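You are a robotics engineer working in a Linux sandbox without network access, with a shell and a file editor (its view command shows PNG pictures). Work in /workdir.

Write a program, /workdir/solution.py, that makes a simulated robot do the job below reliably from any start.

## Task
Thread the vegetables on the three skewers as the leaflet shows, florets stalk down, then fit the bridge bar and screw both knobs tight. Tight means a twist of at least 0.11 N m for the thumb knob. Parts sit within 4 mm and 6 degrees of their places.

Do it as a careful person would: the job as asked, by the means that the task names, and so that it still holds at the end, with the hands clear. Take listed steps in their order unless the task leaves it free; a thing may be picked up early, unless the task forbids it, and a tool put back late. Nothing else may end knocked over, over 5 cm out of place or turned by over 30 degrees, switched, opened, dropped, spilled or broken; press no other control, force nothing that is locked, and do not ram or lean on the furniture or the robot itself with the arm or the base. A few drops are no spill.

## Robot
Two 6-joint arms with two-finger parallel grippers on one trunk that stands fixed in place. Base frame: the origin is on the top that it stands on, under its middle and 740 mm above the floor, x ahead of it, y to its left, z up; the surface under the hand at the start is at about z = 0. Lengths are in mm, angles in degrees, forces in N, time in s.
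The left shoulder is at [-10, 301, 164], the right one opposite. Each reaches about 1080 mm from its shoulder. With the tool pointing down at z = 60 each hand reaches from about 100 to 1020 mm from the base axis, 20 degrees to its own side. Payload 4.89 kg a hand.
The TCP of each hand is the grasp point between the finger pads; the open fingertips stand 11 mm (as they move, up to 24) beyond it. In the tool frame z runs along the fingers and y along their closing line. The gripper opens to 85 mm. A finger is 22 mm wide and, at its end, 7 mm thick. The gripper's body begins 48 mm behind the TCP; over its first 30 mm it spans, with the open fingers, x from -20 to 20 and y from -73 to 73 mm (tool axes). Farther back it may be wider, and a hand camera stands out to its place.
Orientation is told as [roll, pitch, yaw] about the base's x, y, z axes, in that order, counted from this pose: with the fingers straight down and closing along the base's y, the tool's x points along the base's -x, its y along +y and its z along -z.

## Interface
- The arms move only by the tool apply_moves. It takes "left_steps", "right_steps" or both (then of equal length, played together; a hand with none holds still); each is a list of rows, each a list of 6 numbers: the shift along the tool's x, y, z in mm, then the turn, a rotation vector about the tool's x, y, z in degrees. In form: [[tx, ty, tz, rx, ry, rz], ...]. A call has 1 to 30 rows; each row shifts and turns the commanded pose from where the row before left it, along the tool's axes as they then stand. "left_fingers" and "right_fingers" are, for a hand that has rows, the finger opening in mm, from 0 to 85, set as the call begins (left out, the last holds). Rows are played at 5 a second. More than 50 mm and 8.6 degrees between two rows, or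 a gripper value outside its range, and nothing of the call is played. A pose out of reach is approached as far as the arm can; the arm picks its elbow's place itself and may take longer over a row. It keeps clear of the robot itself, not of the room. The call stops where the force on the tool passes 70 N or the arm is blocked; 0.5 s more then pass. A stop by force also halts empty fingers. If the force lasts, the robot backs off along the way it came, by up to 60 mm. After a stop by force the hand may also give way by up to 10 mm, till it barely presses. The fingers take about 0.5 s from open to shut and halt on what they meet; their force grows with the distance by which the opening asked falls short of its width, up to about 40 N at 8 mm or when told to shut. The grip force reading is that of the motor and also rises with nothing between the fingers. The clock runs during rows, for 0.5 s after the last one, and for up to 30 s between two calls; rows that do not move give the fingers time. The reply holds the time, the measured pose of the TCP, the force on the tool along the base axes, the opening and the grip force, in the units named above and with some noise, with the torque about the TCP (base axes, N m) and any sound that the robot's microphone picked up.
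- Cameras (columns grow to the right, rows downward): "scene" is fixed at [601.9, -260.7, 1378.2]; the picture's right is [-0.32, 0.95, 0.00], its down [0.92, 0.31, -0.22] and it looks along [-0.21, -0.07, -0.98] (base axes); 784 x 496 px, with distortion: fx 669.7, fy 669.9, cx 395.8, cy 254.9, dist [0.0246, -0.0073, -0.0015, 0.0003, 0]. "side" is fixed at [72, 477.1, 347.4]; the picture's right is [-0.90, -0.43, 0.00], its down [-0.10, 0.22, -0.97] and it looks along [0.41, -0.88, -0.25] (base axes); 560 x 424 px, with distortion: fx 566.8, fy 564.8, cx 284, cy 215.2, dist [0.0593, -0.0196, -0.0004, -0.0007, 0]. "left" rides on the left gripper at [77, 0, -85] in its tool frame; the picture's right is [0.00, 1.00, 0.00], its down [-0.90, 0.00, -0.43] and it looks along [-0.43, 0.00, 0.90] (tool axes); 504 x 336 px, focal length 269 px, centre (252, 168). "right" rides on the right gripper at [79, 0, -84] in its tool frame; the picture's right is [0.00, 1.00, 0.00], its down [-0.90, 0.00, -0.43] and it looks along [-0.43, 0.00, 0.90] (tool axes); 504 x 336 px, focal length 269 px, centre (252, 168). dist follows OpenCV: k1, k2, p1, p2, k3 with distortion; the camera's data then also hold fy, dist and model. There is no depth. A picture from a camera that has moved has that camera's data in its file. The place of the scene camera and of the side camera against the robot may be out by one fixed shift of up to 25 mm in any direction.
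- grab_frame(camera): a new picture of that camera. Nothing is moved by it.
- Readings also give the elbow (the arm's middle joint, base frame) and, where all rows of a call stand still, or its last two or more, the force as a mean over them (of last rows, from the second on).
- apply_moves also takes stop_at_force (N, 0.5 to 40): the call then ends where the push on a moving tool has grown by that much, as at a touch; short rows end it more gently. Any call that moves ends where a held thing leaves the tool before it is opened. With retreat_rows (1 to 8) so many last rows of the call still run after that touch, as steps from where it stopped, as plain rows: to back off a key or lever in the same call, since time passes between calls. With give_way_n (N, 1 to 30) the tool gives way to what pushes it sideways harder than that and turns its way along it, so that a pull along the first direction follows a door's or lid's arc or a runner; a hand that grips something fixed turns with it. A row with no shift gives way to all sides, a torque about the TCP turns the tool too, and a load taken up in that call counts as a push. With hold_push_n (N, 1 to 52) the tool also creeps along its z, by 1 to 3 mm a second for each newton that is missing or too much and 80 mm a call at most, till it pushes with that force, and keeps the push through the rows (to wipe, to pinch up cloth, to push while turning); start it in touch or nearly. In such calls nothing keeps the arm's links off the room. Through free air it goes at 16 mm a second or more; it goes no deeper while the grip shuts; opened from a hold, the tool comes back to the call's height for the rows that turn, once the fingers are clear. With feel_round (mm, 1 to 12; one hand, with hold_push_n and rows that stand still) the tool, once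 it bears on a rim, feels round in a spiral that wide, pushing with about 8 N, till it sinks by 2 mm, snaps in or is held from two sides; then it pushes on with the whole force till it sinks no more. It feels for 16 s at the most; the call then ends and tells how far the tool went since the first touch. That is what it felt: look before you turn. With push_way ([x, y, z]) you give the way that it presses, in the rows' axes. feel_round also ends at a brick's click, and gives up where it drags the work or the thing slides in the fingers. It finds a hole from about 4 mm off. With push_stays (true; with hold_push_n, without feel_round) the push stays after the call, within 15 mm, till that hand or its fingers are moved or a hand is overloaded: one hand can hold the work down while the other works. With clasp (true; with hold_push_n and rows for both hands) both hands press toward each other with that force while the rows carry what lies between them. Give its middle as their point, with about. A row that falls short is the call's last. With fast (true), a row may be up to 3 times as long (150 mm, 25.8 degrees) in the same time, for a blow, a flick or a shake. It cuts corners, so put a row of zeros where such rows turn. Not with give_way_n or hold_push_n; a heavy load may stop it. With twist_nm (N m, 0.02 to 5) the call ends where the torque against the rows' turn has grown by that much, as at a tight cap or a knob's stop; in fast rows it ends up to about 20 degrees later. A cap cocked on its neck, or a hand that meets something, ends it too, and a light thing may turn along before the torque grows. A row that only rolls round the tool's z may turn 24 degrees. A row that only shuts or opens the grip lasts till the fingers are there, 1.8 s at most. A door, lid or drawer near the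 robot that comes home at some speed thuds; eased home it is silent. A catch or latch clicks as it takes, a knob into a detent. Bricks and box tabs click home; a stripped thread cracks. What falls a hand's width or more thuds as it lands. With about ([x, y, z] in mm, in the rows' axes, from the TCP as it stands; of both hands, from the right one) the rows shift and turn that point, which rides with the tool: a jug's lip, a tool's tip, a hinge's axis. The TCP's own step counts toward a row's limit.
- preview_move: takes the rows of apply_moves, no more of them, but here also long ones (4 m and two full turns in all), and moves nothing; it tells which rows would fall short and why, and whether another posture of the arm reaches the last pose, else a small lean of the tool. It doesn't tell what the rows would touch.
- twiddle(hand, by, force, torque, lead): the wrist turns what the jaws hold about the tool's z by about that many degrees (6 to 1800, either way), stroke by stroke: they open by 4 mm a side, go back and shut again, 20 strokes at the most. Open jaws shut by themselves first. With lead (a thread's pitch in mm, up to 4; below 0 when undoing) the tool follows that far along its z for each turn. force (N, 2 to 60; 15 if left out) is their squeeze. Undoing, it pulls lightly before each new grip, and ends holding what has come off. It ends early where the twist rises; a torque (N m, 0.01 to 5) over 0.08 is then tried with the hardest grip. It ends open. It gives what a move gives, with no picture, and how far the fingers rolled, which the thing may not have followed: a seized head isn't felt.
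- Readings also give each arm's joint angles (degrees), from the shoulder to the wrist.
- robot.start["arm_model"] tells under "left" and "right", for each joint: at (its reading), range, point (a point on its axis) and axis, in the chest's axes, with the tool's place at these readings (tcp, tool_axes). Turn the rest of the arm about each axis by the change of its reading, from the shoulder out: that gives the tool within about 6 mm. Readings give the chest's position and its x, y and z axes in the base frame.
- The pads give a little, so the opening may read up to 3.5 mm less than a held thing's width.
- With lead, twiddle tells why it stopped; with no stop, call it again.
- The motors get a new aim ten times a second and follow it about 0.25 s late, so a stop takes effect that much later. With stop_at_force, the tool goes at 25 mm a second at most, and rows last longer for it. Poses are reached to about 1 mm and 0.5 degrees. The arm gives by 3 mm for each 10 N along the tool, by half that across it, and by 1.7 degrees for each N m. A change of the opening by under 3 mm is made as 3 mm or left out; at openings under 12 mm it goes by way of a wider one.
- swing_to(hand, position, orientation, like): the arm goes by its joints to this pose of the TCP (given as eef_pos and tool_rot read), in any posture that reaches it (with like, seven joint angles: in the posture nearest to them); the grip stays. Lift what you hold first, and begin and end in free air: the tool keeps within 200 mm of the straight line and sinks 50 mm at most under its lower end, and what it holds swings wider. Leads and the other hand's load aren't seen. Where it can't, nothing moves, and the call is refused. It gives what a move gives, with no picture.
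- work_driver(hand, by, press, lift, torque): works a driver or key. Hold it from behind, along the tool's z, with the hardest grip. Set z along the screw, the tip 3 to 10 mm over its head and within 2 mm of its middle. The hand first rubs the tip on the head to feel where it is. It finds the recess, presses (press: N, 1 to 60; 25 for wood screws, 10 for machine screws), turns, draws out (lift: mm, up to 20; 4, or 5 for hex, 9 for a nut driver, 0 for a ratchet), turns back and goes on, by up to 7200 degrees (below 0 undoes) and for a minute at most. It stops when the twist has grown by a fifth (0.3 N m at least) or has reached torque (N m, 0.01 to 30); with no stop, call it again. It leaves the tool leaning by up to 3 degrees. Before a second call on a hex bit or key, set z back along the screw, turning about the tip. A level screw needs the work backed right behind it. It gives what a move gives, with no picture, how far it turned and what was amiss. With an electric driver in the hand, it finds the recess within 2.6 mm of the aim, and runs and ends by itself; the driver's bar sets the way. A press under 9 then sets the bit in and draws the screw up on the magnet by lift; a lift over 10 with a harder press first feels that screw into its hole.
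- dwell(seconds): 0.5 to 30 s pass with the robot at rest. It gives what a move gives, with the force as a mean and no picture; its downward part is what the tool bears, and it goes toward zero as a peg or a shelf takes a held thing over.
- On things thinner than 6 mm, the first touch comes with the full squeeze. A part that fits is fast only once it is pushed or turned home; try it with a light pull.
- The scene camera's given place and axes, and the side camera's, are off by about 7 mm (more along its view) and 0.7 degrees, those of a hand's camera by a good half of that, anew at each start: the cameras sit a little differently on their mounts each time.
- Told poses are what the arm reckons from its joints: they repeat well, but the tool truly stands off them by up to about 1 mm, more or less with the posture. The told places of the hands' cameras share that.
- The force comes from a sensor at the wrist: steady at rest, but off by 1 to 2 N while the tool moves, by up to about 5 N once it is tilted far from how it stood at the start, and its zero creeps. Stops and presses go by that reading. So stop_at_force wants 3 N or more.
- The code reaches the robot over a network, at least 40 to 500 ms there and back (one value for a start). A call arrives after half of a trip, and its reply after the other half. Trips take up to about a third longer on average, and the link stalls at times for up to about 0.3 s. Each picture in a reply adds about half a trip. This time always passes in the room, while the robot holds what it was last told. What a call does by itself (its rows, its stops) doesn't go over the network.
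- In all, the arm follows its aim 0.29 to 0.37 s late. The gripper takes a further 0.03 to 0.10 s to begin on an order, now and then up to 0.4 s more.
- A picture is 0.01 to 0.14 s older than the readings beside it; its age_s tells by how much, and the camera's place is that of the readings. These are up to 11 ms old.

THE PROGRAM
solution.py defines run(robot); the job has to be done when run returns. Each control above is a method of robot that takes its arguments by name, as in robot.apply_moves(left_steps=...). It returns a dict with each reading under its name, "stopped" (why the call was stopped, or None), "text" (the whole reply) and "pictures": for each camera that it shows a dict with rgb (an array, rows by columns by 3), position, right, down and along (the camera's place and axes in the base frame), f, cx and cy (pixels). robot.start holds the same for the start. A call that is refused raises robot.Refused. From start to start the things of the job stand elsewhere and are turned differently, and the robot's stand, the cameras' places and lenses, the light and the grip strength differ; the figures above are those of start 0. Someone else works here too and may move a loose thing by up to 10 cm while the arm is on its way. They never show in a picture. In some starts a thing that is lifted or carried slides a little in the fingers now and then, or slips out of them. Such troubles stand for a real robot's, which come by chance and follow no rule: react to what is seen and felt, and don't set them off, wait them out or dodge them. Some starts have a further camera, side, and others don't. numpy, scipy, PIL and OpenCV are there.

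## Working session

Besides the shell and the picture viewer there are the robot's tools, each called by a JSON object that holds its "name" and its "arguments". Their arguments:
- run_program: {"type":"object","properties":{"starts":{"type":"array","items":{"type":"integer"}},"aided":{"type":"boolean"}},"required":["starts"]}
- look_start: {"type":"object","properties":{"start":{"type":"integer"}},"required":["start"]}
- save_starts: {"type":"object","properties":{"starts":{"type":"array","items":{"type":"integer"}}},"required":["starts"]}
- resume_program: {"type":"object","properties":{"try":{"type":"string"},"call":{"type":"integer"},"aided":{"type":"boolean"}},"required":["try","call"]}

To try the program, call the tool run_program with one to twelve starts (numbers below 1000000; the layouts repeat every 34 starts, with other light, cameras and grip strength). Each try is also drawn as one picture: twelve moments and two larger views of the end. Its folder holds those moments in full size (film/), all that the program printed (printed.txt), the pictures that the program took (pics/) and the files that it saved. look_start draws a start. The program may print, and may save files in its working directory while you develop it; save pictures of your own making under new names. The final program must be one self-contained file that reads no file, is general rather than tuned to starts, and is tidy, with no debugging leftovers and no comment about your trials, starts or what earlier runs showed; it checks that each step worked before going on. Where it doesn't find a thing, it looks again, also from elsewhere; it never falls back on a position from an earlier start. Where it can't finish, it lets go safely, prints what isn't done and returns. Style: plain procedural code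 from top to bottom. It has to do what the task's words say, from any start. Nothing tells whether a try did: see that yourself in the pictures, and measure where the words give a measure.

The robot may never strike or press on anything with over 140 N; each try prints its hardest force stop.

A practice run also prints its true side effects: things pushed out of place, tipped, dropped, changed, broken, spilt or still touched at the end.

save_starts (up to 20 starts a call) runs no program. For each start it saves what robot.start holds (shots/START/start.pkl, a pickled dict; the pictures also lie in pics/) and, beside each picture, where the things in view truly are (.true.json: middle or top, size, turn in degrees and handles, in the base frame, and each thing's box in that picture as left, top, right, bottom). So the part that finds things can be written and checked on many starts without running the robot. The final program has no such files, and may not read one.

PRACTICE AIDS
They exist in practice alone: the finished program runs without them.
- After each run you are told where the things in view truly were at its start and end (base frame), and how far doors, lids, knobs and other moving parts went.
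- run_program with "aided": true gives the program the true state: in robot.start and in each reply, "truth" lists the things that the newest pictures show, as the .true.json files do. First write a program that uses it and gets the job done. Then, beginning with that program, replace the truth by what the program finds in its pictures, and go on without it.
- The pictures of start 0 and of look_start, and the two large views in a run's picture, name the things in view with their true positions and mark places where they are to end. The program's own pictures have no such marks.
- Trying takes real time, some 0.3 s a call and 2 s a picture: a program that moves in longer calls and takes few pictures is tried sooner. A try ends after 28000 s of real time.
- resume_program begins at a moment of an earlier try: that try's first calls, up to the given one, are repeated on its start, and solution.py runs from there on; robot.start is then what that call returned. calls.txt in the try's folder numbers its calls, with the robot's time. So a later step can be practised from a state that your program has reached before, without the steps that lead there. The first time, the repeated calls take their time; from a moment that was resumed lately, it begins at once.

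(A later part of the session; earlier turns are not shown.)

```bash
cd /workdir; cat src/c_view.py src/d_calib.py src/e_fit.py
```

```text
# ---------------------------------------------------------------- pictures

WOOD_TINT = np.array([0.22, -0.28])
BALL = unit(np.array([way for way in itertools.product((-1.0, 0.0, 1.0), repeat=3) if any(way)]))


def camera_pose(picture):
    axes = np.array([picture["right"], picture["down"], picture["along"]], float).T
    return make_pose(picture["position"], Rotation.from_matrix(axes).as_matrix())


def project(view, points):
    local = (points - view["eye"][:3, 3]) @ view["eye"][:3, :3]
    return view["f"] * local[..., :2] / np.maximum(local[..., 2:], 1.0) + view["middle"]


def rays(view, pixels):
    flat = (np.asarray(pixels, float) - view["middle"]) / view["f"]
    return unit(np.concatenate([flat, np.ones_like(flat[..., :1])], -1)) @ view["eye"][:3, :3].T


def sample(image, pixels):
    """The image's values at these places, between the pixels too; 0 outside."""
    where = np.clip(pixels - 0.5, -10, 5000).astype(np.float32).reshape(-1, pixels.shape[-2], 2)
    values = cv2.remap(np.asarray(image, np.float32), where, None, cv2.INTER_LINEAR)
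    return values.reshape(pixels.shape[:-1] + image.shape[2:])


def blot_out(mask, view, points):
    """Clears the pixels that a convex body with these corners hides."""
    points = np.asarray(points, float)
    points = points[(points - view["eye"][:3, 3]) @ view["eye"][:3, 2] > 15]
    if len(points) > 2:
        pixels = np.clip((project(view, points) - 0.5) * 16, -3e5, 3e5).round().astype(np.int32)
        cv2.fillConvexPoly(mask, cv2.convexHull(pixels), 0, shift=4)


def colour_gains(images):
    """Gains that make white neutral and give the table its usual brightness."""
    pixels = np.vstack([cv2.blur(image.astype(np.float32), (5, 5))[::3, ::3].reshape(-1, 3) for image in images])
    pixels = pixels[(pixels.max(1) > 60) & (pixels.max(1) < 245)] + 1
    tint = np.log(pixels[:, ::2] / pixels[:, 1:2])
    counts = ndimage.gaussian_filter(np.histogram2d(*tint.T, bins=200, range=[[-1, 1], [-1, 1]])[0], 2.5)
    pairs = counts * np.roll(counts, -np.round(WOOD_TINT * 100).astype(int), (0, 1))
    white = (np.array(np.unravel_index(np.argmax(pairs), pairs.shape)) - 99.5) / 100
    wood = np.linalg.norm(tint - white - WOOD_TINT, axis=1) < 0.08
    return np.exp([-white[0], 0, -white[1]]) * 105 / np.median(pixels[wood, 1])


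def clear_of_robot(view, rods, margin=5):
    """The pixels that neither the fingers nor these rods hide."""
    y, tip = view["opening"] / 2, fingertip(view["opening"])
    mask = np.ones(view["raw"].shape[:2], np.uint8)
    for side in (-1, 1):
        for wide, ys, zs in ((11, (0, 8), (0, -38)), (9, (0, 13), (-7, -38)), (16, (1, 34), (-38, -60))):
            corners = [(x, side * (y + b), tip + c) for x in (-wide, wide) for b in ys for c in zs]
            blot_out(mask, view, carry(view["tool"], np.array(corners)))
    for end, other_end, radius in rods:
        blot_out(mask, view, (np.linspace(end, other_end, 6)[:, None] + radius * BALL).reshape(-1, 3))
    return cv2.erode(mask, cv2.getStructuringElement(cv2.MORPH_ELLIPSE, (margin, margin)))


def make_view(cell, hand, picture):
    """A hand camera's picture with even colours and with the camera's corrected place."""
    view = {"hand": hand, "raw": picture["rgb"], "told": camera_pose(picture), "f": picture["f"],
            "middle": np.array([picture["cx"], picture["cy"]]), "opening": opening_of(cell, hand),
            "tool": camera_pose(picture) @ np.linalg.inv(cell["mount"][hand]),
            "arms": [(end[0], other_end[0], radius) for arm in SIDE
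                     for end, other_end, radius in arm_links(cell, arm, joints_of(cell, arm))[1][:4 if arm == hand else 8]]}
    develop(cell, view)
    return view


def ramp(values, zero, one):
    return np.clip((values - zero) / (one - zero), 0, 1)


def colour_maps(rgb, glare):
    """For each material, how much each pixel looks like it, from 0 to 1. In glare, all pale materials look alike."""
    soft = cv2.GaussianBlur(rgb, (0, 0), 0.8) + 4
    light = soft[..., 1]
    red, blue = [np.log(soft[..., k] / light) * (1 + 0.55 * ramp(light, 130, 235)) for k in (0, 2)]
    green = -red - 0.82 * blue
    plain = ramp(abs(green), 0.11, 0.06)
    yellow = ramp(blue, -0.4, -0.52) * ramp(light, 95, 115) * ramp(red, -0.1, -0.04)
    maps = {"wood": plain * ramp(red, 0.08, 0.13) * ramp(light, 22, 32),
            "white": ramp(abs(green), 0.055, 0.03) * ramp(abs(red), 0.08, 0.05) * ramp(light, 60, 85),
            "tray": ramp(blue - red, 0.07, 0.16) * ramp(green, 0.3, 0.2) * ramp(green, -0.2, -0.12),
            "corn": np.maximum(ramp(red, 0.1, 0.17), yellow) * ramp(red, 0.6, 0.48) * ramp(green, 0.1, 0.2) * ramp(light, 32, 48),
            "pale": ramp(abs(red), 0.17, 0.12) * ramp(green, 0.025, 0.06) * ramp(light, 45, 70),
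            "peel": ramp(red, 0.22, 0.15) * ramp(red, -0.4, -0.25) * ramp(green, 0.09, 0.17) * ramp(light, 85, 60),
            "pepper": ramp(green, -0.25, -0.55) * ramp(blue, -0.55, -0.4),
            "knob": ramp(light, 105, 75) * ramp(red, 0.15, 0.08) * ramp(blue - red, 0.2, 0.13) * ramp(green, 0.15, 0.09),
            "metal": ramp(abs(green), 0.1, 0.05) * ramp(abs(red), 0.12, 0.07) * ramp(light, 35, 55)}
    maps["flesh"] = maps["pale"] * ramp(green, 0.11, 0.16)
    maps["courgette"] = np.maximum(maps["peel"], maps["flesh"] * ramp(red + 0.13 * blue, 0.025, 0.005))
    maps["floret"] = maps["pale"] * ramp(green, 0.17, 0.12)
    maps["knob"] = np.maximum(maps["knob"], ramp(light, 45, 30) * ramp(abs(green), 0.25, 0.15))
    for name in ("pale", "flesh", "courgette", "floret"):
        maps[name] = np.maximum(maps[name], 0.7 * glare * (1 - yellow))
    return maps


def develop(cell, view):
    hand = view["hand"]
    view["eye"] = view["told"] @ cell["camera_error"][hand]
    gains = cell["gains"][hand].astype(np.float32)
    view["rgb"] = np.minimum(view["raw"] * gains, 255 * gains.min())
    view["maps"] = colour_maps(view["rgb"], ramp(cv2.blur(view["rgb"][..., 1], (3, 3)) / gains.min(), 240, 250))
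    view["tone"] = np.sqrt(cv2.GaussianBlur(view["raw"] * gains, (0, 0), 0.6))
    view["free"] = clear_of_robot(view, view["arms"] + MAST, 5 if hand in cell["calibrated"] else 25)


def look(cell, hand):
    return make_view(cell, hand, cell["robot"].grab_frame(camera=hand)["pictures"][hand])


def close_up(cell, hand):
    """A picture of something so near that only the fingers can hide it."""
    view = look(cell, hand)
    return dict(view, free=clear_of_robot(view, []))


def sight_is_free(cell, hand, joints, target):
    """For rows of joint angles: whether nothing big stands between the hand's camera and the target."""
    pose, links = arm_links(cell, hand, joints)
    eye = (pose @ cell["mount"][hand])[:, :3, 3]
    line = target + np.linspace(0.12, 0.9, 12)[:, None] * (eye - target)[:, None]
    gap = room_distance(cell, line)
    if cell["stand"] is not None and np.linalg.norm(target - cell["stand"][:3, 3]) > 75:
        gap = np.minimum(gap, stand_distance(cell, line) + 6)
    for end, other_end, radius in links[:4] + arm_links(cell, OTHER[hand], joints_of(cell, OTHER[hand]))[1]:
        gap = np.minimum(gap, rod_distance(line, end[:, None], other_end[:, None]) - radius)
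    return gap.min(axis=1) > 14


def viewpoints(cell, hand, target, away, earlier=(), slant=25.0):
    """Tool poses that show the target from a side other than the earlier views', the handiest first."""
    mount = cell["mount"][hand]
    axes = np.array([tool_axes(roll, pitch, yaw) for yaw in range(-180, 180, 20) for pitch in (-35, -18, 0, 22, 45)
                     for roll in (-25, 0, 25)])
    spots = unit(np.array([[x, y, 1.0] for x in (-0.4, 0, 0.4) for y in (-0.25, 0.0)])) * away
    ways = (axes @ mount[:3, :3] @ spots.T).transpose(0, 2, 1).reshape(-1, 3)
    axes, off_middle = np.repeat(axes, len(spots), axis=0), np.tile(np.linalg.norm(spots[:, :2], axis=1) / away, len(axes))
    poses = make_pose(target - ways - axes @ mount[:3, 3], axes)
    joints, good = solve_joints(cell, hand, poses)
    steep = np.degrees(np.arccos(-ways[:, 2] / away))
    cost = (np.linalg.norm((joints - joints_of(cell, hand)) * JOINT_SWEEP, axis=1) / 25 + abs(steep - slant)
            + 15 * off_middle + 0.2 * np.degrees(np.arccos(np.clip(-axes[:, 2, 2], -1, 1))))
    for view in earlier:
        apart = np.degrees(np.arccos(np.clip(unit(ways) @ unit(target - view["eye"][:3, 3]), -1, 1)))
        cost += 2.5 * np.maximum(42 - apart, 0)
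    order = np.array([k for k in np.argsort(cost) if good[k] and steep[k] < 58], int)
    for first in range(0, len(order), 400):
        some = order[first:first + 400]
        good = (clearance(cell, hand, joints[some], 85.0, floor=52.0) > 5) & sight_is_free(cell, hand, joints[some], target)
        if good.any():
            return poses[some][good]
    return poses[:0]


def look_at(cell, hand, target, away, earlier=(), slant=25.0, fingers=85.0, load=None):
    """Takes a picture of the target from about so far away, or from farther where there is no room."""
    for farther in (0, 60, 140):
        for pose in viewpoints(cell, hand, target, away + farther, earlier, slant)[:32:8]:
            if travel(cell, hand, pose, fingers, load):
                return look(cell, hand)
    return None


# ---------------------------------------------------------------- how a hand's camera sits on its mount

def features(view):
    if "features" not in view:
        grey = np.clip(view["rgb"].mean(2), 0, 255).astype(np.uint8)
        finder = cv2.SIFT_create(700, contrastThreshold=0.02, enable_precise_upscale=True)
        points, looks = finder.detectAndCompute(grey, cv2.erode(view["free"], np.ones((9, 9), np.uint8)))
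        view["features"] = np.reshape([point.pt for point in points], (-1, 2)) + 0.5, looks
    return view["features"]


def meeting(eye, way, other_eye, other_way):
    """For pairs of sight lines: by how much they miss each other (radians), and where they come closest."""
    base = other_eye - eye
    normal, other_normal = np.cross(unit(base), way), np.cross(unit(base), other_way)
    miss = np.sum(normal * other_way, -1) / np.sqrt(np.sum(normal ** 2 + other_normal ** 2, -1) + 1e-9)
    across = np.cross(way, other_way)
    reach = np.sum(np.cross(base, other_way) * across, -1) / (np.sum(across ** 2, -1) + 1e-12)
    return miss, eye + reach[..., None] * way


def shared_points(view, other):
    """The pixels at which two views show the same spots."""
    (pixels, looks), (other_pixels, other_looks) = features(view), features(other)
    if min(len(pixels), len(other_pixels)) < 10 or np.linalg.norm(view["eye"][:3, 3] - other["eye"][:3, 3]) < 30:
        return np.zeros((0, 2, 2))
    pairs = np.reshape([(pixels[best.queryIdx], other_pixels[best.trainIdx])
                        for best, second in cv2.BFMatcher().knnMatch(looks, other_looks, k=2)
                        if best.distance < 0.75 * second.distance], (-1, 2, 2))
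    miss, spots = meeting(view["eye"][:3, 3], rays(view, pairs[:, 0]), other["eye"][:3, 3], rays(other, pairs[:, 1]))
    return pairs[(abs(miss) < 0.035) & (spots[:, 2] > -40) & (spots[:, 2] < 0.8 * view["eye"][2, 3])]


def calibrate(cell, hand, views):
    """Finds the camera's true place on the hand, as that at which the views' sight lines meet best."""
    told, ways, weights = [], [], []
    for view, other in itertools.combinations(views, 2):
        pairs = shared_points(view, other)
        if len(pairs) >= 10:
            told += [(view["told"], other["told"])] * len(pairs)
            ways += list(unit(np.concatenate([(pairs - view["middle"]) / view["f"], np.ones((len(pairs), 2, 1))], -1)))
            weights += [view["f"] * min(1.0, np.sqrt(40 / len(pairs)))] * len(pairs)
    if len(told) < 60:
        return False
    told, ways = np.array(told), np.array(ways)

    def misses(error):
        eyes = told @ make_pose(error[:3], turn(error[3:]))
        sight = np.einsum("nkij,nkj->nki", eyes[..., :3, :3], ways)
        return np.r_[weights * meeting(eyes[:, 0, :3, 3], sight[:, 0], eyes[:, 1, :3, 3], sight[:, 1])[0],
                     error / [15, 15, 15, 1.5, 1.5, 1.5]]

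    error = np.zeros(6)
    for scale in (2.0, 0.3):
        error = optimize.least_squares(misses, error, loss="cauchy", f_scale=scale).x
    cell["camera_error"][hand] = make_pose(error[:3], turn(error[3:]))
    cell["calibrated"].add(hand)
    for view in views:
        develop(cell, view)
    return True


# ---------------------------------------------------------------- fitting a shape to its edges in the pictures

def rings(*levels, x=0.0, half=(0.0, 0.0)):
    """Points on circles (radius, z) round the z axis; with half, on rectangles with corners that round."""
    angle = (np.arange(32) + 0.5) * np.pi / 16
    way = np.c_[np.cos(angle), np.sin(angle)]
    return np.vstack([np.c_[radius * way + np.sign(way) * half + [x, 0], np.full(32, z)] for radius, z in levels])


def both_faces(radius, z, material, role, **shape):
    return [(rings((radius, side * z), **shape), material, role) for side in (1, -1)]


# Each shape is a list of convex pieces: their points, their material, and what they are.
SHAPE = {
    "corn": [(rings((19.6, -11), (20.8, -8), (20.8, 8), (19.6, 11)), "corn", "body")]
    + both_faces(15.3, 11, "pale", "face") + both_faces(3.7, 11, "pale", "hole"),
    "courgette": [(rings((19.5, -10), (19.5, 10)), "courgette", "body")]
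    + both_faces(19.0, 10, "flesh", "face") + both_faces(3.7, 10, "pale", "hole"),
    "pepper": [(rings((5.5, -6), (7.5, -3), (7.5, 2), (4.5, 6), half=(10.3, 10.3)), "pepper", "body")]
    + both_faces(0.8, 6, "pepper", "hole", half=(2.7, 2.7)),
    "floret": [(rings((14, -6), (18, -3), (19.3, 2), (18, 7), (14, 12), (7, 15.5)), "floret", "body"),
               (rings((10.5, -16), (11.5, -8)), "pale", "body"), (rings((3.9, 15.5)), "pale", "hole"),
               (rings((3.9, -16)), "pale", "hole"), (rings((10.5, -16)), "flesh", "face")],
    "knob": [(rings((13.3, -8.5), (13.3, 7), (9, 8.5)), "knob", "body")],
    "bar": both_faces(0.1, 5, "metal", "face", half=(81.9, 10.9))
    + [hole for x in (-SKEWER_PITCH, 0, SKEWER_PITCH) for hole in both_faces(3.9, 5, "metal", "hole", x=x)],
    "stand": [(rings((14.5, 15.7), half=(90.8, 35.8)), "tray", "body")]}


def corners_of(kind, pose):
    return carry(pose, np.vstack([points for points, _, _ in SHAPE[kind]]))


def contours(kind, pose, view):
    """Where the shape's edges should show: points on them, their outward directions, material and role."""
    found, hulls = [], []
    eye = (view["eye"][:3, 3] - pose[:3, 3]) @ pose[:3, :3]
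    for points, material, role in SHAPE[kind]:
        if role != "body" and unit(eye - points.mean(0))[2] * np.sign(points[0, 2]) < 0.3:
            continue
        points = carry(pose, points)
        pixels = project(view, points).astype(np.float32)
        order = cv2.convexHull(pixels, returnPoints=False)[:, 0]
        sides = pixels[np.roll(order, -1)] - pixels[order]
        run = np.r_[0, np.cumsum(np.linalg.norm(sides, axis=1) + 1e-6)]
        count = int(np.clip(run[-1] / 4, 12, 140))
        marks = (np.arange(count) + 0.5) * run[-1] / count
        side = np.searchsorted(run, marks) - 1
        share = ((marks - run[side]) / np.diff(run)[side])[:, None]
        points = (1 - share) * points[order[side]] + share * points[np.roll(order, -1)[side]]
        found.append((points, unit(sides[side] @ [[0, -1], [1, 0]]), material, role))
        hulls.append(pixels[order] if role == "body" else None)
    for number, (points, outward, material, role) in enumerate(found):
        pixels = project(view, points)
        shown = np.min([sample(view["free"], pixels + step * outward) for step in (-3, 3)], axis=0) > 0.9
        for other, hull in enumerate(hulls):
            if role == "body" and hull is not None and other != number:
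                shown &= [cv2.pointPolygonTest(hull, pixel, False) < 0 for pixel in (pixels + 2 * outward).tolist()]
        if shown.any():
            yield points[shown], outward[shown], material, role


def nearest_edges(view, pixels, outward, material, role, reach):
    """How far out from these pixels the material's edge truly lies, and how plain it is there, from 0 to 1."""
    steps = np.arange(-2 * reach - 5, 2 * reach + 6) / 2
    line = pixels[:, None] + steps[:, None] * outward[:, None]
    tone, inside = sample(view["tone"], line), sample(view["maps"][material], line)
    rise = tone[:, 7:-3] - tone[:, 3:-7]
    if role == "hole":
        strength = np.maximum(rise.sum(-1), 0) / 1.7 * (0.3 + 0.7 * inside[:, 10:])
    elif material == "tray":
        strength = np.maximum(rise[..., 0] - rise[..., 2], 0) * inside[:, :-10]
    else:
        strength = np.linalg.norm(rise, axis=-1) * np.maximum(inside[:, :-10] - 0.85 * inside[:, 10:], 0)
    steps = steps[5:-5]
    best = np.argmax(strength / (1 + (steps / reach) ** 2), axis=1)
    peak = strength[np.arange(len(best)), best]
    near = np.maximum(strength - 0.6 * peak[:, None], 0) * (abs(steps - steps[best][:, None]) <= 1.5) + 1e-9
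    return near @ steps / near.sum(1), ramp(peak, 0.1, 0.7)


def fit_shape(kind, pose, views, slack, reaches=(12, 8, 5, 4, 3, 3), slack_axes=np.eye(3)):
    """Moves the shape from this pose till its edges lie on those in the views. slack tells how far it may be
    off along and about the axes. Returns the pose and, for each role, the share of edges that agree."""
    first = pose
    stiff = np.diag(1 / np.asarray(slack, float)) @ np.kron(np.eye(2), slack_axes.T)
    for reach in reaches:
        slopes, offsets, weights, roles = [np.zeros((0, 6))], [[]], [[]], []
        for view in views:
            for points, outward, material, role in contours(kind, pose, view):
                pixels = project(view, points)
                offset, plain = nearest_edges(view, pixels, outward, material, role, reach)
                slope = np.stack([np.sum((project(view, points + 0.1 * axis) - pixels) * outward, 1) * 10 for axis in np.eye(3)], 1)
                slopes.append(np.c_[slope, np.radians(np.cross(points - pose[:3, 3], slope))])
                offsets.append(offset)
                weights.append(plain)
                roles += [role] * len(points)
        slopes, offsets, weights, roles = np.vstack(slopes), np.hstack(offsets), np.hstack(weights), np.array(roles)
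        strayed = np.r_[pose[:3, 3] - first[:3, 3], turn_between(pose[:3, :3].T, first[:3, :3].T)]
        change = np.zeros(6)
        for _ in range(4):
            trust = 0.4 * weights / (1 + ((offsets - slopes @ change) / (reach / 3)) ** 2)
            change = np.linalg.solve((slopes.T * trust) @ slopes + stiff.T @ stiff,
                                     (slopes.T * trust) @ offsets - stiff.T @ stiff @ strayed)
        pose = make_pose(pose[:3, 3] + change[:3], turn(change[3:]) @ pose[:3, :3])
    agree = weights / (1 + ((offsets - slopes @ change) / 1.5) ** 4)
    scores = {role: float(agree[roles == role].mean()) for role in set(roles)}
    scores["all"] = float(agree.sum() / (len(agree) + 3))
    return pose, scores
```

```bash
cd /workdir; cat src/f_find.py src/g_survey.py
```

```text
# ---------------------------------------------------------------- finding things on the table

MAP_STEP = 3.0
MAP_X, MAP_Y = np.arange(-40.0, 790.0, MAP_STEP), np.arange(-1080.0, 520.0, MAP_STEP)
MAP = np.stack(np.broadcast_arrays(MAP_X[:, None], MAP_Y, 0.0), -1)
LEAFLET_LIMIT = 495.0
WORK_AREA = 400.0


def map_cells(points):
    cells = np.round((points[..., :2] - MAP[0, 0, :2]) / MAP_STEP).astype(int)
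    return tuple(np.moveaxis(np.clip(cells, 0, np.array(MAP.shape[:2]) - 1), -1, 0))


def seen_as(views, points, material):
    """For each point, whether some view shows this material right behind it."""
    return np.max([sample(view["maps"][material] * view["free"], project(view, points)) for view in views], axis=0) > 0.6


def measure_room(cell):
    """Takes the walls to stand where the wood ends, and leaflets where the far strip of the table is hidden."""
    wood = ndimage.binary_opening(seen_as(cell["survey"], MAP, "wood"), np.ones((3, 3)))
    rows, columns = MAP_Y[wood[MAP_X > 60].sum(0) > 12], MAP_X[wood.sum(1) > 12]
    cell["side_wall"] = min(cell["arm_extent"], rows.min(initial=0.0) - 6)
    cell["far_wall"] = max(LEAFLET_LIMIT + 200, columns.max(initial=0.0) + 6)
    hidden = ndimage.label((wood[(MAP_X > 630) & (MAP_X < 680)].sum(0) < 3) & (MAP_Y > cell["side_wall"]))[0]
    fronts = np.max(wood * np.where(MAP_X < 630, MAP_X, 0)[:, None], axis=0)
    cell["leaflets"] = [(max(LEAFLET_LIMIT, np.percentile(fronts[run][8:-8], 85) - 2), MAP_Y[run][0] - 3, MAP_Y[run][-1] + 3)
                        for run, in ndimage.find_objects(hidden) if len(MAP_Y[run]) > 30]


def clear_of_furniture(cell, view):
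    """The pixels that neither the robot, a leaflet nor a threaded part hides."""
    mask = view["free"].copy()
    for front, low, high in cell["leaflets"]:
        blot_out(mask, view, [(front + back, y, z) for y in np.linspace(low, high, 12)
                              for back, z in ((0, 0), (45, 90), (90, 180), (135, 265), (230, 0))])
    for shoulder in cell["shoulder"].values():
        blot_out(mask, view, rings((79, 0), (79, 22)) + shoulder * [1, 1, 0])
    for index, stack in enumerate(cell["stacks"]):
        if stack:
            blot_out(mask, view, rings((23, COLLAR_TOP), (23, stack_top(cell, index))) + skewer_foot(cell["stand"], index))
    if cell["bar_on"]:
        blot_out(mask, view, carry(cell["stand"], rings((3, 100), (3, 132), half=(82, 12))))
    return mask


def top_view(cell, views, z=15.0):
    """The views laid out as one map from above: each material's share, and how well each spot was seen."""
    points, total, maps = MAP + z * UP, np.zeros(MAP.shape[:2]), {}
    for view in views:
        sight = view["eye"][:3, 3] - points
        steep, pixels = unit(sight)[..., 2], project(view, points)
        weight = sample(clear_of_furniture(cell, view), pixels) * ramp(steep, 0.55, 1.0) ** 2 * (sight @ view["eye"][:3, 2] < -30)
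        total += weight
        for name in ("wood", "white", "tray", "metal", "corn", "courgette", "pepper", "floret", "knob"):
            maps[name] = maps.get(name, 0) + weight * sample(view["maps"][name], pixels)
    on_table = (MAP[..., 1] > cell["side_wall"] + 8) & (MAP[..., 0] < cell["far_wall"] - 8) & (total > 0.01)
    return dict({name: (share * on_table / (total + 1e-6)).astype(np.float32) for name, share in maps.items()}, seen=total)


def mean_round(image, outer, inner=0.0):
    steps = np.arange(-20, 21) * MAP_STEP
    off = np.hypot(steps[:, None], steps)
    ring = (off <= outer) & (off >= inner)
    return cv2.filter2D(image, -1, ring / ring.sum())


def peaks(score, least, apart):
    """The map's cells with the highest scores, best first."""
    cells = np.argwhere((score == ndimage.maximum_filter(score, 5)) & (score > least))
    kept = []
    for spot in sorted(map(tuple, cells), key=lambda spot: -score[spot])[:200]:
        if all(np.linalg.norm(MAP[spot] - MAP[other]) > apart for other in kept):
            kept.append(spot)
    return kept


def best_box(image, inner, outer):
    """For each cell, how well a box of these half sizes stands out from its surround, and its best heading."""
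    steps = np.arange(-42, 43) * MAP_STEP
    headings, scores = np.arange(-180, 0, 5), []
    for angle in np.radians(headings):
        x = abs(steps[:, None] * np.cos(angle) + steps * np.sin(angle))
        y = abs(steps * np.cos(angle) - steps[:, None] * np.sin(angle))
        box = (x < inner[0]) & (y < inner[1])
        surround = (x < outer[0]) & (y < outer[1]) & ((x > inner[0] + 6) | (y > inner[1] + 6))
        scores.append(cv2.filter2D(image, -1, box / box.sum() - surround / surround.sum()))
    return np.max(scores, axis=0), headings[np.argmax(scores, axis=0)]


def candidates(chart, kind):
    """Rough poses of what looks like this kind in the map, with their scores, best first."""
    if kind == "stand":
        score, angle = best_box(chart["tray"], (100, 46), (116, 62))
    elif kind == "bar":
        score, angle = best_box(chart["metal"], (79, 8), (92, 22))
    else:
        radius, angle = WIDTH[kind] / 2, np.zeros(MAP.shape[:2])
        score = mean_round(chart[kind], radius - 2) - mean_round(chart[kind], radius + 14, radius + 8)
        if kind == "corn":
            score *= 1.4
        elif kind != "pepper":
            score -= 2 * mean_round(chart["corn"], 22)
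    z, least = HEIGHT.get(kind, 0.0) / 2, {"bar": 0.45, "knob": 0.36}.get(kind, 0.25)
    return [(make_pose(MAP[spot] + z * UP, turn(angle[spot] * UP)), score[spot]) for spot in peaks(score, least, 30)]


def doubt(cell, pose, score):
    """How unlikely a find is to be a part of this job: by its looks, and by how far it lies from the stand."""
    return distance(pose, cell["stand"]) + 4 * max(abs(pose[1, 3] - cell["stand"][1, 3]) - WORK_AREA, 0) - 1000 * score


def note_parts(cell, chart, kinds):
    """Brings the list of loose parts up to date with what the map shows."""
    for kind in kinds:
        found = [(pose, score) for pose, score in candidates(chart, kind)
                 if min(cell["far_wall"] - pose[0, 3], pose[1, 3] - cell["side_wall"]) > 16]
        found = sorted(found, key=lambda find: doubt(cell, *find))[:6]
        known = [part for part in cell["parts"] if part["kind"] == kind]
        cell["parts"] = [part for part in cell["parts"] if part["kind"] != kind]
        for part in known:
            in_sight = ndimage.minimum_filter(chart["seen"], 17)[map_cells(part["pose"][:3, 3])] > 0.15
            if not in_sight or any(distance(part["pose"], pose) < 25 for pose, _ in found):
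                cell["parts"].append(part)
        for pose, score in found:
            if all(distance(part["pose"], pose) >= 25 for part in known):
                cell["parts"].append({"kind": kind, "pose": pose, "score": score, "sure": False, "hands failed": []})


def fit_stand(rough, views):
    pose, scores = fit_shape("stand", rough, views, [20, 20, 0.01, 0.01, 0.01, 10], (20, 12, 6, 3, 3))
    return pose, scores["all"]


def measure_stand(cell, views):
    """Finds the stand by its tray's outline, where it was or else anywhere in the views. Returns whether it did."""
    views = [dict(view, free=clear_of_furniture(cell, view)) for view in views]
    fits = [fit_stand(cell["stand"], views)]
    if fits[0][1] < 0.88:
        fits += [fit_stand(rough, views) for rough, _ in candidates(top_view(cell, views), "stand")[:1]]
    pose, score = max(fits, key=lambda fit: fit[1])
    if score > 0.7:
        cell["stand"] = make_pose(pose[:3, 3] * [1, 1, 0], turn((heading(pose) % 180 - 180) * UP))
    return score > 0.7


def lying_ways(kind):
    """The turns in which a part of this kind may lie, the usual ones first."""
    spins = (0, 30, 60) if kind == "pepper" else (0,)
    yield [turn(spin * UP) for spin in spins]
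    leans = {"floret": (25, 56, 90, 125), "bar": ()}.get(kind, (25, 55, 90))
    yield ([turn(way * UP) @ turn([lean, 0, 0]) @ turn(spin * UP) for lean in leans for way in range(0, 360, 45) for spin in spins[:2]]
           + [turn([180, 0, 0])] * (kind == "floret"))


def measure_part(kind, rough, views):
    """A loose part's pose from close views, with its score."""
    best, best_score = rough, 0.0
    for ways in lying_ways(kind):
        for way in ways:
            pose = make_pose(rough[:3, 3], rough[:3, :3] @ way)
            pose, scores = fit_shape(kind, pose, views, [15, 15, 8, 15, 15, 25], (14, 10, 6, 4, 3))
            score = (2 * scores["all"] + scores.get("hole", scores["all"])) / 3
            if score > best_score:
                best, best_score = pose, score
        if best_score > 0.68:
            break
    return settle(kind, best, views), best_score


def settle(kind, pose, views):
    """Refines a loose part's pose; one that lies nearly flat on the table or a board is taken to do so exactly."""
    if kind not in ("floret", "knob") and pose[2, 2] < 0:
        pose = pose @ make_pose([0, 0, 0], turn([180, 0, 0]))
    pose, scores = fit_shape(kind, pose, views, [5, 5, 5, 8, 8, 8], (4, 3, 3))
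    foot = pose[2, 3] - HEIGHT[kind] / 2
    level = min((0.0, BOARD_TOP), key=lambda z: abs(z - foot))
    if tilt(pose) < (20 if kind == "bar" else 14) and abs(level - foot) < 4:
        flat = make_pose(pose[:3, 3] + (level - foot) * UP, turn(heading(pose) * UP))
        flat, flat_scores = fit_shape(kind, flat, views, [5, 5, 0.05, 0.05, 0.05, 8], (4, 3, 3))
        if flat_scores["all"] > scores["all"] - (0.2 if tilt(pose) < 8 and kind != "bar" else 0.05):
            return flat
    return pose


# ---------------------------------------------------------------- looking round

def begin(robot):
    start = robot.start
    cell = {"robot": robot, "reading": start, "stand": None, "stacks": [[], [], []], "bar_on": False, "tight": [], "parts": [],
            "hand": None, "hold": None, "calibrated": set(), "camera_error": {hand: np.eye(4) for hand in SIDE},
            "entries": {hand: [] for hand in SIDE},
            "shoulder": {hand: np.add(start["arm_model"][hand]["point"][0], start["chest position"]) for hand in SIDE},
            "gains": {hand: colour_gains([start["pictures"][hand]["rgb"]]) for hand in SIDE}}
    cell["mount"] = {hand: np.linalg.inv(pose_of(cell, hand)) @ camera_pose(start["pictures"][hand]) for hand in SIDE}
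    cell["survey"] = [make_view(cell, hand, start["pictures"][hand]) for hand in SIDE]
    links = arm_links(cell, "right", joints_of(cell, "right"))[1]
    cell["arm_extent"] = min(min(end[0, 1], other_end[0, 1]) - radius for end, other_end, radius in links)
    measure_room(cell)
    return cell


def take_over(cell, hand):
    """Gives this hand the table, with the other arm out of its way."""
    if not (park(cell, OTHER[hand]) or park(cell, hand) and park(cell, OTHER[hand])):
        return False
    cell["hand"] = hand
    return True


def scan(cell, hand, targets, away, slant=10.0):
    views = []
    for target in targets:
        view = look_at(cell, hand, np.array(target, float), away, slant=slant)
        if view is not None:
            views.append(view)
    return views


def learn_camera(cell, hand):
    """Looks at the stand with the hand turned several ways, to learn its camera's place and colours."""
    views = []
    for roll, pitch, yaw, z in ((0, -10, 0, 250), (0, -5, -55, 230), (22, 0, -20, 210), (0, 20, 0, 200), (-22, 0, 20, 210), (0, -5, 55, 230)):
        place = cell["stand"][:3, 3] + [-pitch - 20, -2 * roll, z]
        if travel(cell, hand, make_pose(place, tool_axes(roll, pitch, 0) @ turn(yaw * UP)), 85):
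            views.append(look(cell, hand))
    own = views + [view for view in cell["survey"] if view["hand"] == hand]
    cell["gains"][hand] = colour_gains([view["raw"] for view in own])
    return calibrate(cell, hand, own) and measure_stand(cell, views)


def use_hand(cell, hand):
    return take_over(cell, hand) and (hand in cell["calibrated"] or learn_camera(cell, hand))


def survey(cell, again=0):
    """Looks over the table from the left to the wall, each time again from other places, and notes all that it shows."""
    views, y = [], 250.0 - 70 * (again % 3)
    columns = [(470, 200), (560, 330, 140), (400, 130, 600)][again % 3]
    while True:
        hand = "left" if y > -470 and (y > -250 or cell["side_wall"] > -700) else "right"
        if take_over(cell, hand):
            row = scan(cell, hand, [(x, y, 0) for x in columns], 330 if again else 400, 20 if again else 10)
            views, cell["survey"], columns = views + row, cell["survey"] + row, columns[::-1]
            measure_room(cell)
        if y < cell["side_wall"] + 130:
            break
        y = max(y - 240, cell["side_wall"] + 100)
    stands = [pose for pose, score in candidates(top_view(cell, views), "stand")[:1] if score > 0.45] if views else []
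    if not stands:
        return False
    if cell["stand"] is None or distance(cell["stand"], stands[0]) > 20:
        cell["stand"] = stands[0]
    if not use_hand(cell, "left" if cell["stand"][1, 3] > -330 else "right"):
        return False
    measure_room(cell)
    cell["chart"] = top_view(cell, views)
    note_parts(cell, cell["chart"], HEIGHT)
    return True


def look_round(cell, kind, place):
    """Looks from two sides for a part that was moved or dropped near this place."""
    views = []
    for away in (340, 300):
        view = look_at(cell, cell["hand"], place * [1, 1, 0], away, views, slant=18)
        views += [view] if view else []
    if views:
        measure_stand(cell, views)
        note_parts(cell, top_view(cell, views), [kind])
```

```bash
cd /workdir; cat src/h_grasp.py
```

```text
# ---------------------------------------------------------------- taking a part

SQUEEZE = {"corn": 3.0, "courgette": 4.2, "pepper": 4.3, "floret": 4.0, "knob": 8.5, "bar": 8.0}
FIRM_GRIP = 9.5
GRIP_DEPTH = {"corn": 8.5, "courgette": 7.5, "pepper": 3.5, "floret": 10.0, "knob": 5.5, "bar": 2.5}
MOST_LEAN = 55.0
LIFT = 70.0


def plain_grip(kind, askew=0.0):
    """A part's pose in the tool frame when it is taken as usual."""
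    return make_pose([0, 0, fingertip(WIDTH[kind]) - GRIP_DEPTH[kind]], turn([0, -askew, 0]) @ TOOL_DOWN)


def width_along(kind, pose, line):
    return np.ptp(corners_of(kind, pose) @ line)


def closing_lines(kind, pose):
    """The directions, square to the part's hole and nearly level, along which the fingers can close on it, with their costs."""
    angles = np.array([90, 270]) if kind == "bar" else np.arange(0, 360, 15)
    costs = 1.5 * (angles % 90 != 0) + 1.5 * (angles % 45 != 0) if kind == "pepper" else 0.0 * angles
    if kind not in ("pepper", "bar"):
        angles = angles + np.degrees(np.arctan2(-pose[2, 0], pose[2, 1]))
    lines = turn(angles[:, None] * UP)[:, :, 0] @ pose[:3, :3].T
    return [(line, cost + 8 * abs(line[2])) for line, cost in zip(lines, costs) if abs(line[2]) < 0.45]


def finger_points(opening, width):
    return np.array([(x, side * (opening / 2 + out), fingertip(width) - back) for side in (-1, 1) for x in (-11.5, 0, 11.5)
                     for out, back in ((0, 0), (8.5, 0), (14, 12), (22, 34))])


def open_to_view(views, points):
    """For each point, whether some view shows bare table, board or tray behind it, with the point above that."""
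    z = points[..., 2]
    return ((seen_as(views, points, "wood") & (z > 1.5)) | (seen_as(views, points, "white") & (z > BOARD_TOP + 1.5))
            | (seen_as(views, points, "tray") & (z > TRAY_FLOOR + 1.5)) | (z > 46))


def grasp_choices(kind, pose):
    """Tool poses that would take the part, with their way of approach, the part's width, its lean in the hand, and their costs."""
    choices = []
    for line, line_cost in closing_lines(kind, pose):
        up, width = unit(UP - line[2] * line), width_along(kind, pose, line)
        along_hole = np.degrees(np.arctan2(np.cross(up, pose[:3, 2]) @ line, up @ pose[:3, 2]))
        leans = [0, 10, -10, 20, -20, 30, -30, 42, -42, MOST_LEAN, -MOST_LEAN] + [along_hole] * int(2 < abs(along_hole) < 60)
        for lean in leans:
            z = -turn(lean * line) @ up
            axes = np.c_[np.cross(line, z), line, z]
            askew = (lean - along_hole + 180) % 360 - 180
            slides = (0, 22, -22) if kind == "bar" else (0,)
            for slide, short in itertools.product(slides, (0, 1.5, 3, 5, 7.5, 10)):
                aside = -np.sign(axes[2, 0]) * min(abs(lean) / 8, 5.5)
                place = pose[:3, 3] + (slide * pose[:3, 0] if kind == "bar" else 2.0 * (kind == "floret") * pose[:3, 2])
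                depth = GRIP_DEPTH[kind] - short
                if depth > -2.5 * min(abs(lean) / 20, 1):
                    tool = make_pose(place - axes @ [aside, 0, fingertip(width) - depth], axes)
                    cost = line_cost + 0.04 * abs(lean) + 0.08 * abs(askew) + 0.5 * short + 0.1 * abs(slide)
                    choices.append((tool, up, round(width), askew, cost))
    return [np.array(column) for column in zip(*choices)]


def over_clutter(cell, poses, balls, below):
    """For each tool pose, whether one of these balls comes lower than that over something other than bare table or board."""
    points = carry(poses, balls[:, :3])
    bare = ndimage.minimum_filter(cell["chart"]["wood"] + cell["chart"]["white"], 7) > 0.6
    for part in cell["parts"]:
        bare &= np.linalg.norm(MAP[..., :2] - part["pose"][:2, 3], axis=-1) > 30
    return np.any((points[..., 2] - balls[:, 3] < below) & ~bare[map_cells(points)], axis=-1)


def distinct(plans, count):
    """The first plans whose tool poses differ plainly from each other."""
    kept = []
    for plan in plans:
        if len(kept) < count and not any(alike(plan[1], other[1]) for other in kept):
            kept.append(plan)
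    return kept


def plan_grasps(cell, hand, kind, pose, index, views=()):
    """The best ways to take the part, as (cost, tool pose, way of approach, opening)."""
    choices = grasp_choices(kind, pose)
    if not choices:
        return []
    tools, ups, widths, askews, costs = choices
    steps = np.round(askews / 5) * 5
    for step in set(steps):
        costs[steps == step] += 0 if plan_threading(cell, hand, kind, plain_grip(kind, step), index) else 8
    plans = []
    for width, extra in itertools.product(set(widths), (15.0, 9.0)):
        opening, points = width + extra, carry(tools, finger_points(width + extra, width))
        total = costs + (15 - extra) / 4 + 4 * over_clutter(cell, tools, hand_balls(opening)[12:], 30)
        if views:
            total += 2.5 * np.sum(~open_to_view(views, points), axis=1)
        good = np.flatnonzero((widths == width) & (points[..., 2].min(1) > 1.5) & (total < 60))
        for height in (0.0, LIFT, LIFT / 2):
            if len(good):
                room = feasible(cell, hand, shifted(tools[good], height * ups[good]), opening, floor=-15.0)
                total[good] += 0.1 * np.maximum(8 - room, 0) + 0.5 * np.maximum(-room, 0)
                good = good[room > -5]
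        plans += [(total[k], tools[k], ups[k], opening) for k in good]
    if not plans:
        return []
    way = np.linalg.norm((solve_joints(cell, hand, [plan[1] for plan in plans])[0] - joints_of(cell, hand)) * JOINT_SWEEP, axis=1)
    return distinct([plans[k] for k in np.argsort([plan[0] for plan in plans] + way / 400)], 16)


def plan_drag(cell, hand, part):
    """Ways to draw a part to where the fingers get round it, as (cost, tool pose on its top, shift), best first."""
    kind, place = part["kind"], part["pose"][:3, 3]
    shifts = np.array([turn(way * UP)[0] * far for way in range(0, 360, 30) for far in (45, 80)])
    bare = cell["chart"]["wood" if place[2] < HEIGHT[kind] / 2 + 5 or tilt(part["pose"]) > 5 else "white"] > 0.6
    bare |= np.linalg.norm(MAP[..., :2] - place[:2], axis=-1) < 36
    track = place + np.linspace(0, 1, 8)[:, None, None, None] * shifts[:, None] + rings((WIDTH[kind] / 2 + 2, 0))
    blocked = np.mean(~bare[map_cells(track)], axis=(0, 2))
    grips = np.array([tool_axes(0, lean, way) for way in range(0, 360, 30) for lean in (0, 20, -20, 40, -40)])
    tools = make_pose((place + shifts)[:, None] - 18 * grips[:, :, 2], grips)
    ways = sum(np.sum(feasible(as_if_parked(cell, OTHER[arm]), arm, tools, 55.0, floor=-15.0) > 0, axis=1) for arm in SIDE)
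    worth = np.log(ways + 0.1) - 40 * blocked - np.linalg.norm(shifts, axis=1) / 100
    axes = np.array([tool_axes(roll, pitch, way) for way in range(0, 360, 15) for roll in range(-50, 51, 25) for pitch in range(-40, 41, 20)])
    tips = np.array([(x, y, fingertip(0.0)) for x in (-11, 0, 11) for y in (-7, 0, 7)]) @ axes.transpose(0, 2, 1)
    low = tips[..., 2:] < tips[..., 2:].min(1, keepdims=True) + 1
    top = np.r_[place[:2], corners_of(kind, part["pose"])[:, 2].max()]
    tools = make_pose(top - np.sum(tips * low, 1) / low.sum(1), axes)
    room = np.min([feasible(cell, hand, shifted(tools, by * UP), 0.0) for by in (30, -5)], axis=0)
    tools, room, plans = tools[room > -4], room[room > -4], []
    for k in np.argsort(-worth)[:4 if len(tools) else 0]:
        left = np.min([room] + [feasible(cell, hand, shifted(tools, by), 0.0) for by in (shifts[k] / 2, shifts[k], shifts[k] + 30 * UP)], axis=0)
        costs = 4 * (worth.max() - worth[k]) + 8 * (1 + tools[:, 2, 2]) + np.maximum(12 - left, 0)
        plans += [(cost, tool, shifts[k]) for cost, tool in zip(costs[left > -4], tools[left > -4])]
    return distinct(sorted(plans, key=lambda plan: plan[0]), 12)


def choose_hand(cell, part, index):
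    costs = {}
    for hand in SIDE:
        alone = as_if_parked(cell, OTHER[hand])
        plans = plan_grasps(alone, hand, part["kind"], part["pose"], index)
        costs[hand] = plans[0][0] if plans else 40 + min((plan[0] for plan in plan_drag(alone, hand, part)), default=100)
        costs[hand] += 3 * (hand != cell["hand"]) + 5 * part["hands failed"].count(hand)
    return min(costs, key=costs.get)


def examine(cell, hand, part):
    """Looks at the part closely from two sides and measures its pose. Returns the views, or None if it isn't there."""
    kind, views = part["kind"], []
    for _ in range(2):
        view = look_at(cell, hand, part["pose"][:3, 3], 220 if kind == "bar" else 185, views)
        views += [view] if view else []
    if not views:
        return None
    near = [pose for pose, _ in candidates(top_view(cell, views), kind) if distance(pose, part["pose"]) < 25]
    pose, score = measure_part(kind, near[0], views) if near else (None, 0)
    if score < (0.65 if kind in ("knob", "bar") else 0.55):
        return None
    part["pose"] = pose
    return views


def drag(cell, hand, part):
    """Draws a part out of a corner with the shut fingertips resting lightly on it."""
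    for _, tool, shift in plan_drag(cell, hand, part):
        if travel(cell, hand, shifted(tool, 30 * UP), 0.0, onward=np.array([tool, shifted(tool, shift)])):
            if move_straight(cell, hand, shifted(tool, -6 * UP), 3, stop_at_force=3):
                touching = pose_of(cell, hand)
                move_straight(cell, hand, shifted(touching, shift), 4, hold_push_n=4, push_way=list(-touching[2, :3]))
                part["pose"] = shifted(part["pose"], shift)
            lift(cell, hand, 32 * UP)
            return


def holds(cell):
    """Whether the part that was taken is still between the fingers."""
    hold = cell["hold"]
    return (hold is not None and cell["reading"][hold["hand"] + "_grip_force"] > 2.5
            and opening_of(cell, hold["hand"]) > hold["width"] - 8)


def close_on(cell, hand, kind, width):
    """Closes the fingers just enough to hold the part without bruising it. Returns whether they found it as wide as it looked."""
    opening = width - SQUEEZE[kind]
    while opening > min(width, WIDTH[kind]) - SQUEEZE[kind] - 7:
        play(cell, hand, [STILL] * 5, opening)
        force = cell["reading"][hand + "_grip_force"]
        if force > FIRM_GRIP:
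            return abs(opening_of(cell, hand) - width) < 5
        if force > 2.5:
            set_fingers(cell, hand, opening_of(cell, hand) + 3)
        opening -= 1.5 if force > 2.5 else 3.0
    return False


def held_edges(kind, grip, view):
    """Where the upper and lower edges of a part that was just taken show in the hand's camera."""
    edges = []
    for points, outward, material, role in contours(kind, view["tool"] @ grip, view):
        pixels = project(view, points)
        offset, plain = nearest_edges(view, pixels, outward, material, role, 4)
        keep = (plain > 0.5) & (abs(outward[:, 1]) > 0.6)
        if keep.any():
            edges.append(((pixels + offset[:, None] * outward)[keep], outward[keep], material, role))
    return edges


def slide_seen(cell, view):
    """By how many pixels the held part has slid or swung in the fingers since it was taken."""
    found = [nearest_edges(view, *edge, 12) for edge in cell["hold"]["edges"]]
    offset, plain = np.hstack(found + [np.zeros((2, 0))])
    return np.percentile(np.where(plain > 0.3, abs(offset), 12), 40) if len(offset) >= 8 else 0.0


def take(cell, hand, part, index, views):
    """Picks the part up. Returns whether the fingers closed on it."""
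    kind, plans = part["kind"], plan_grasps(cell, hand, part["kind"], part["pose"], index, views)
    if not plans or part["hands failed"].count(hand) == 2:
        drag(cell, hand, part)
        return False
    for _, tool, up, opening in plans:
        if travel(cell, hand, shifted(tool, LIFT * up), opening, onward=tool[None]):
            break
    else:
        return False
    view = close_up(cell, hand)
    if fit_shape(kind, part["pose"], [view], [1, 1, 1, 1, 1, 1], (4, 3))[1]["all"] < 0.35:
        return False
    before, part["pose"] = part["pose"], settle(kind, part["pose"], views + [view])
    tool, width = shifted(tool, part["pose"][:3, 3] - before[:3, 3]), width_along(kind, part["pose"], tool[:3, 1])
    stopped = move_straight(cell, hand, shifted(tool, 6 * up), 6, stop_at_force=6) or move_straight(cell, hand, tool, 3, stop_at_force=6)
    if (not stopped or np.linalg.norm(pose_of(cell, hand)[:3, 3] - tool[:3, 3]) < 2.5) and close_on(cell, hand, kind, width):
        grip = np.linalg.inv(pose_of(cell, hand)) @ part["pose"]
        upright = turn(np.degrees(np.cross(grip[:3, 2], unit(grip[:3, 2] * [1, 0, 1]))))
        grip = make_pose(grip[:3, 3] * [1, 0, 1], upright @ grip[:3, :3])
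        cell["hold"] = {"hand": hand, "kind": kind, "width": width, "grip": grip, "slid": False,
                        "edges": held_edges(kind, grip, close_up(cell, hand))}
        cell["parts"] = [other for other in cell["parts"] if other is not part]
    else:
        set_fingers(cell, hand, opening)
    lift(cell, hand, LIFT * up)
    return cell["hold"] is not None


def put_down(cell):
    """Sets the held part down on bare table near the stand, as nearly upright as the hand can lean, and lets it go."""
    hand, kind, grip, width = [cell["hold"][name] for name in ("hand", "kind", "grip", "width")]
    askew = np.degrees(np.arctan2(-grip[0, 2], -grip[2, 2]))
    axes = turn(np.arange(0, 360, 20)[:, None] * UP) @ TOOL_DOWN @ turn([0, -np.clip(askew, -MOST_LEAN, MOST_LEAN), 0])
    bare = cell["chart"]["wood"] > 0.8
    for part in cell["parts"]:
        bare &= np.linalg.norm(MAP[..., :2] - part["pose"][:2, 3], axis=-1) > (85 if part["kind"] == "bar" else 25)
    bare &= (stand_distance(cell, MAP + 20 * UP) > 25) & (room_distance(cell, MAP) > 50) & (MAP[..., 0] > 180)
    room = np.minimum(ndimage.distance_transform_edt(bare) * MAP_STEP, 95 if kind == "bar" else 50)
    score = room - 0.08 * np.linalg.norm(MAP - cell["stand"][:3, 3], axis=-1) + 100 * (room > 30)
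    load, opening = load_balls(kind, grip), width + 12
    spots = peaks(score, 60, 40)[:25]
    uprights = make_pose(np.reshape([MAP[spot] for spot in spots], (-1, 1, 3)) + 15 * UP, turn(np.arange(0, 360, 30)[:, None] * UP) @ TOOL_DOWN)
    cramped = np.sum(feasible(cell, hand, uprights, opening, floor=-15.0) > 5, axis=1) < 5
    for spot in [spots[k] for k in np.argsort(cramped, kind="stable")]:
        tools = make_pose(MAP[spot] - axes @ grip[:3, 3], axes)
        lowest = np.minimum(corners_of(kind, tools @ grip)[..., 2].min(1), carry(tools, finger_points(opening, width))[..., 2].min(1) - 1)
        tools = shifted(tools, -lowest[:, None] * UP)
        left = np.minimum(feasible(cell, hand, tools, opening, floor=-15.0), feasible(cell, hand, shifted(tools, LIFT * UP), opening, load))
        left -= 50 * over_clutter(cell, tools, np.vstack([hand_balls(opening), load]), 30)
        order = np.argsort(np.linalg.norm((solve_joints(cell, hand, tools)[0] - joints_of(cell, hand)) * JOINT_SWEEP, axis=1))
        for tool in [tools[k] for k in order if left[k] > 3][:2]:
            if holds(cell) and travel(cell, hand, shifted(tool, LIFT * UP), load=load, onward=tool[None]):
                move_straight(cell, hand, shifted(tool, -1.5 * UP), 5, stop_at_force=4)
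                set_fingers(cell, hand, opening)
                lift(cell, hand, LIFT * UP)
                return
```

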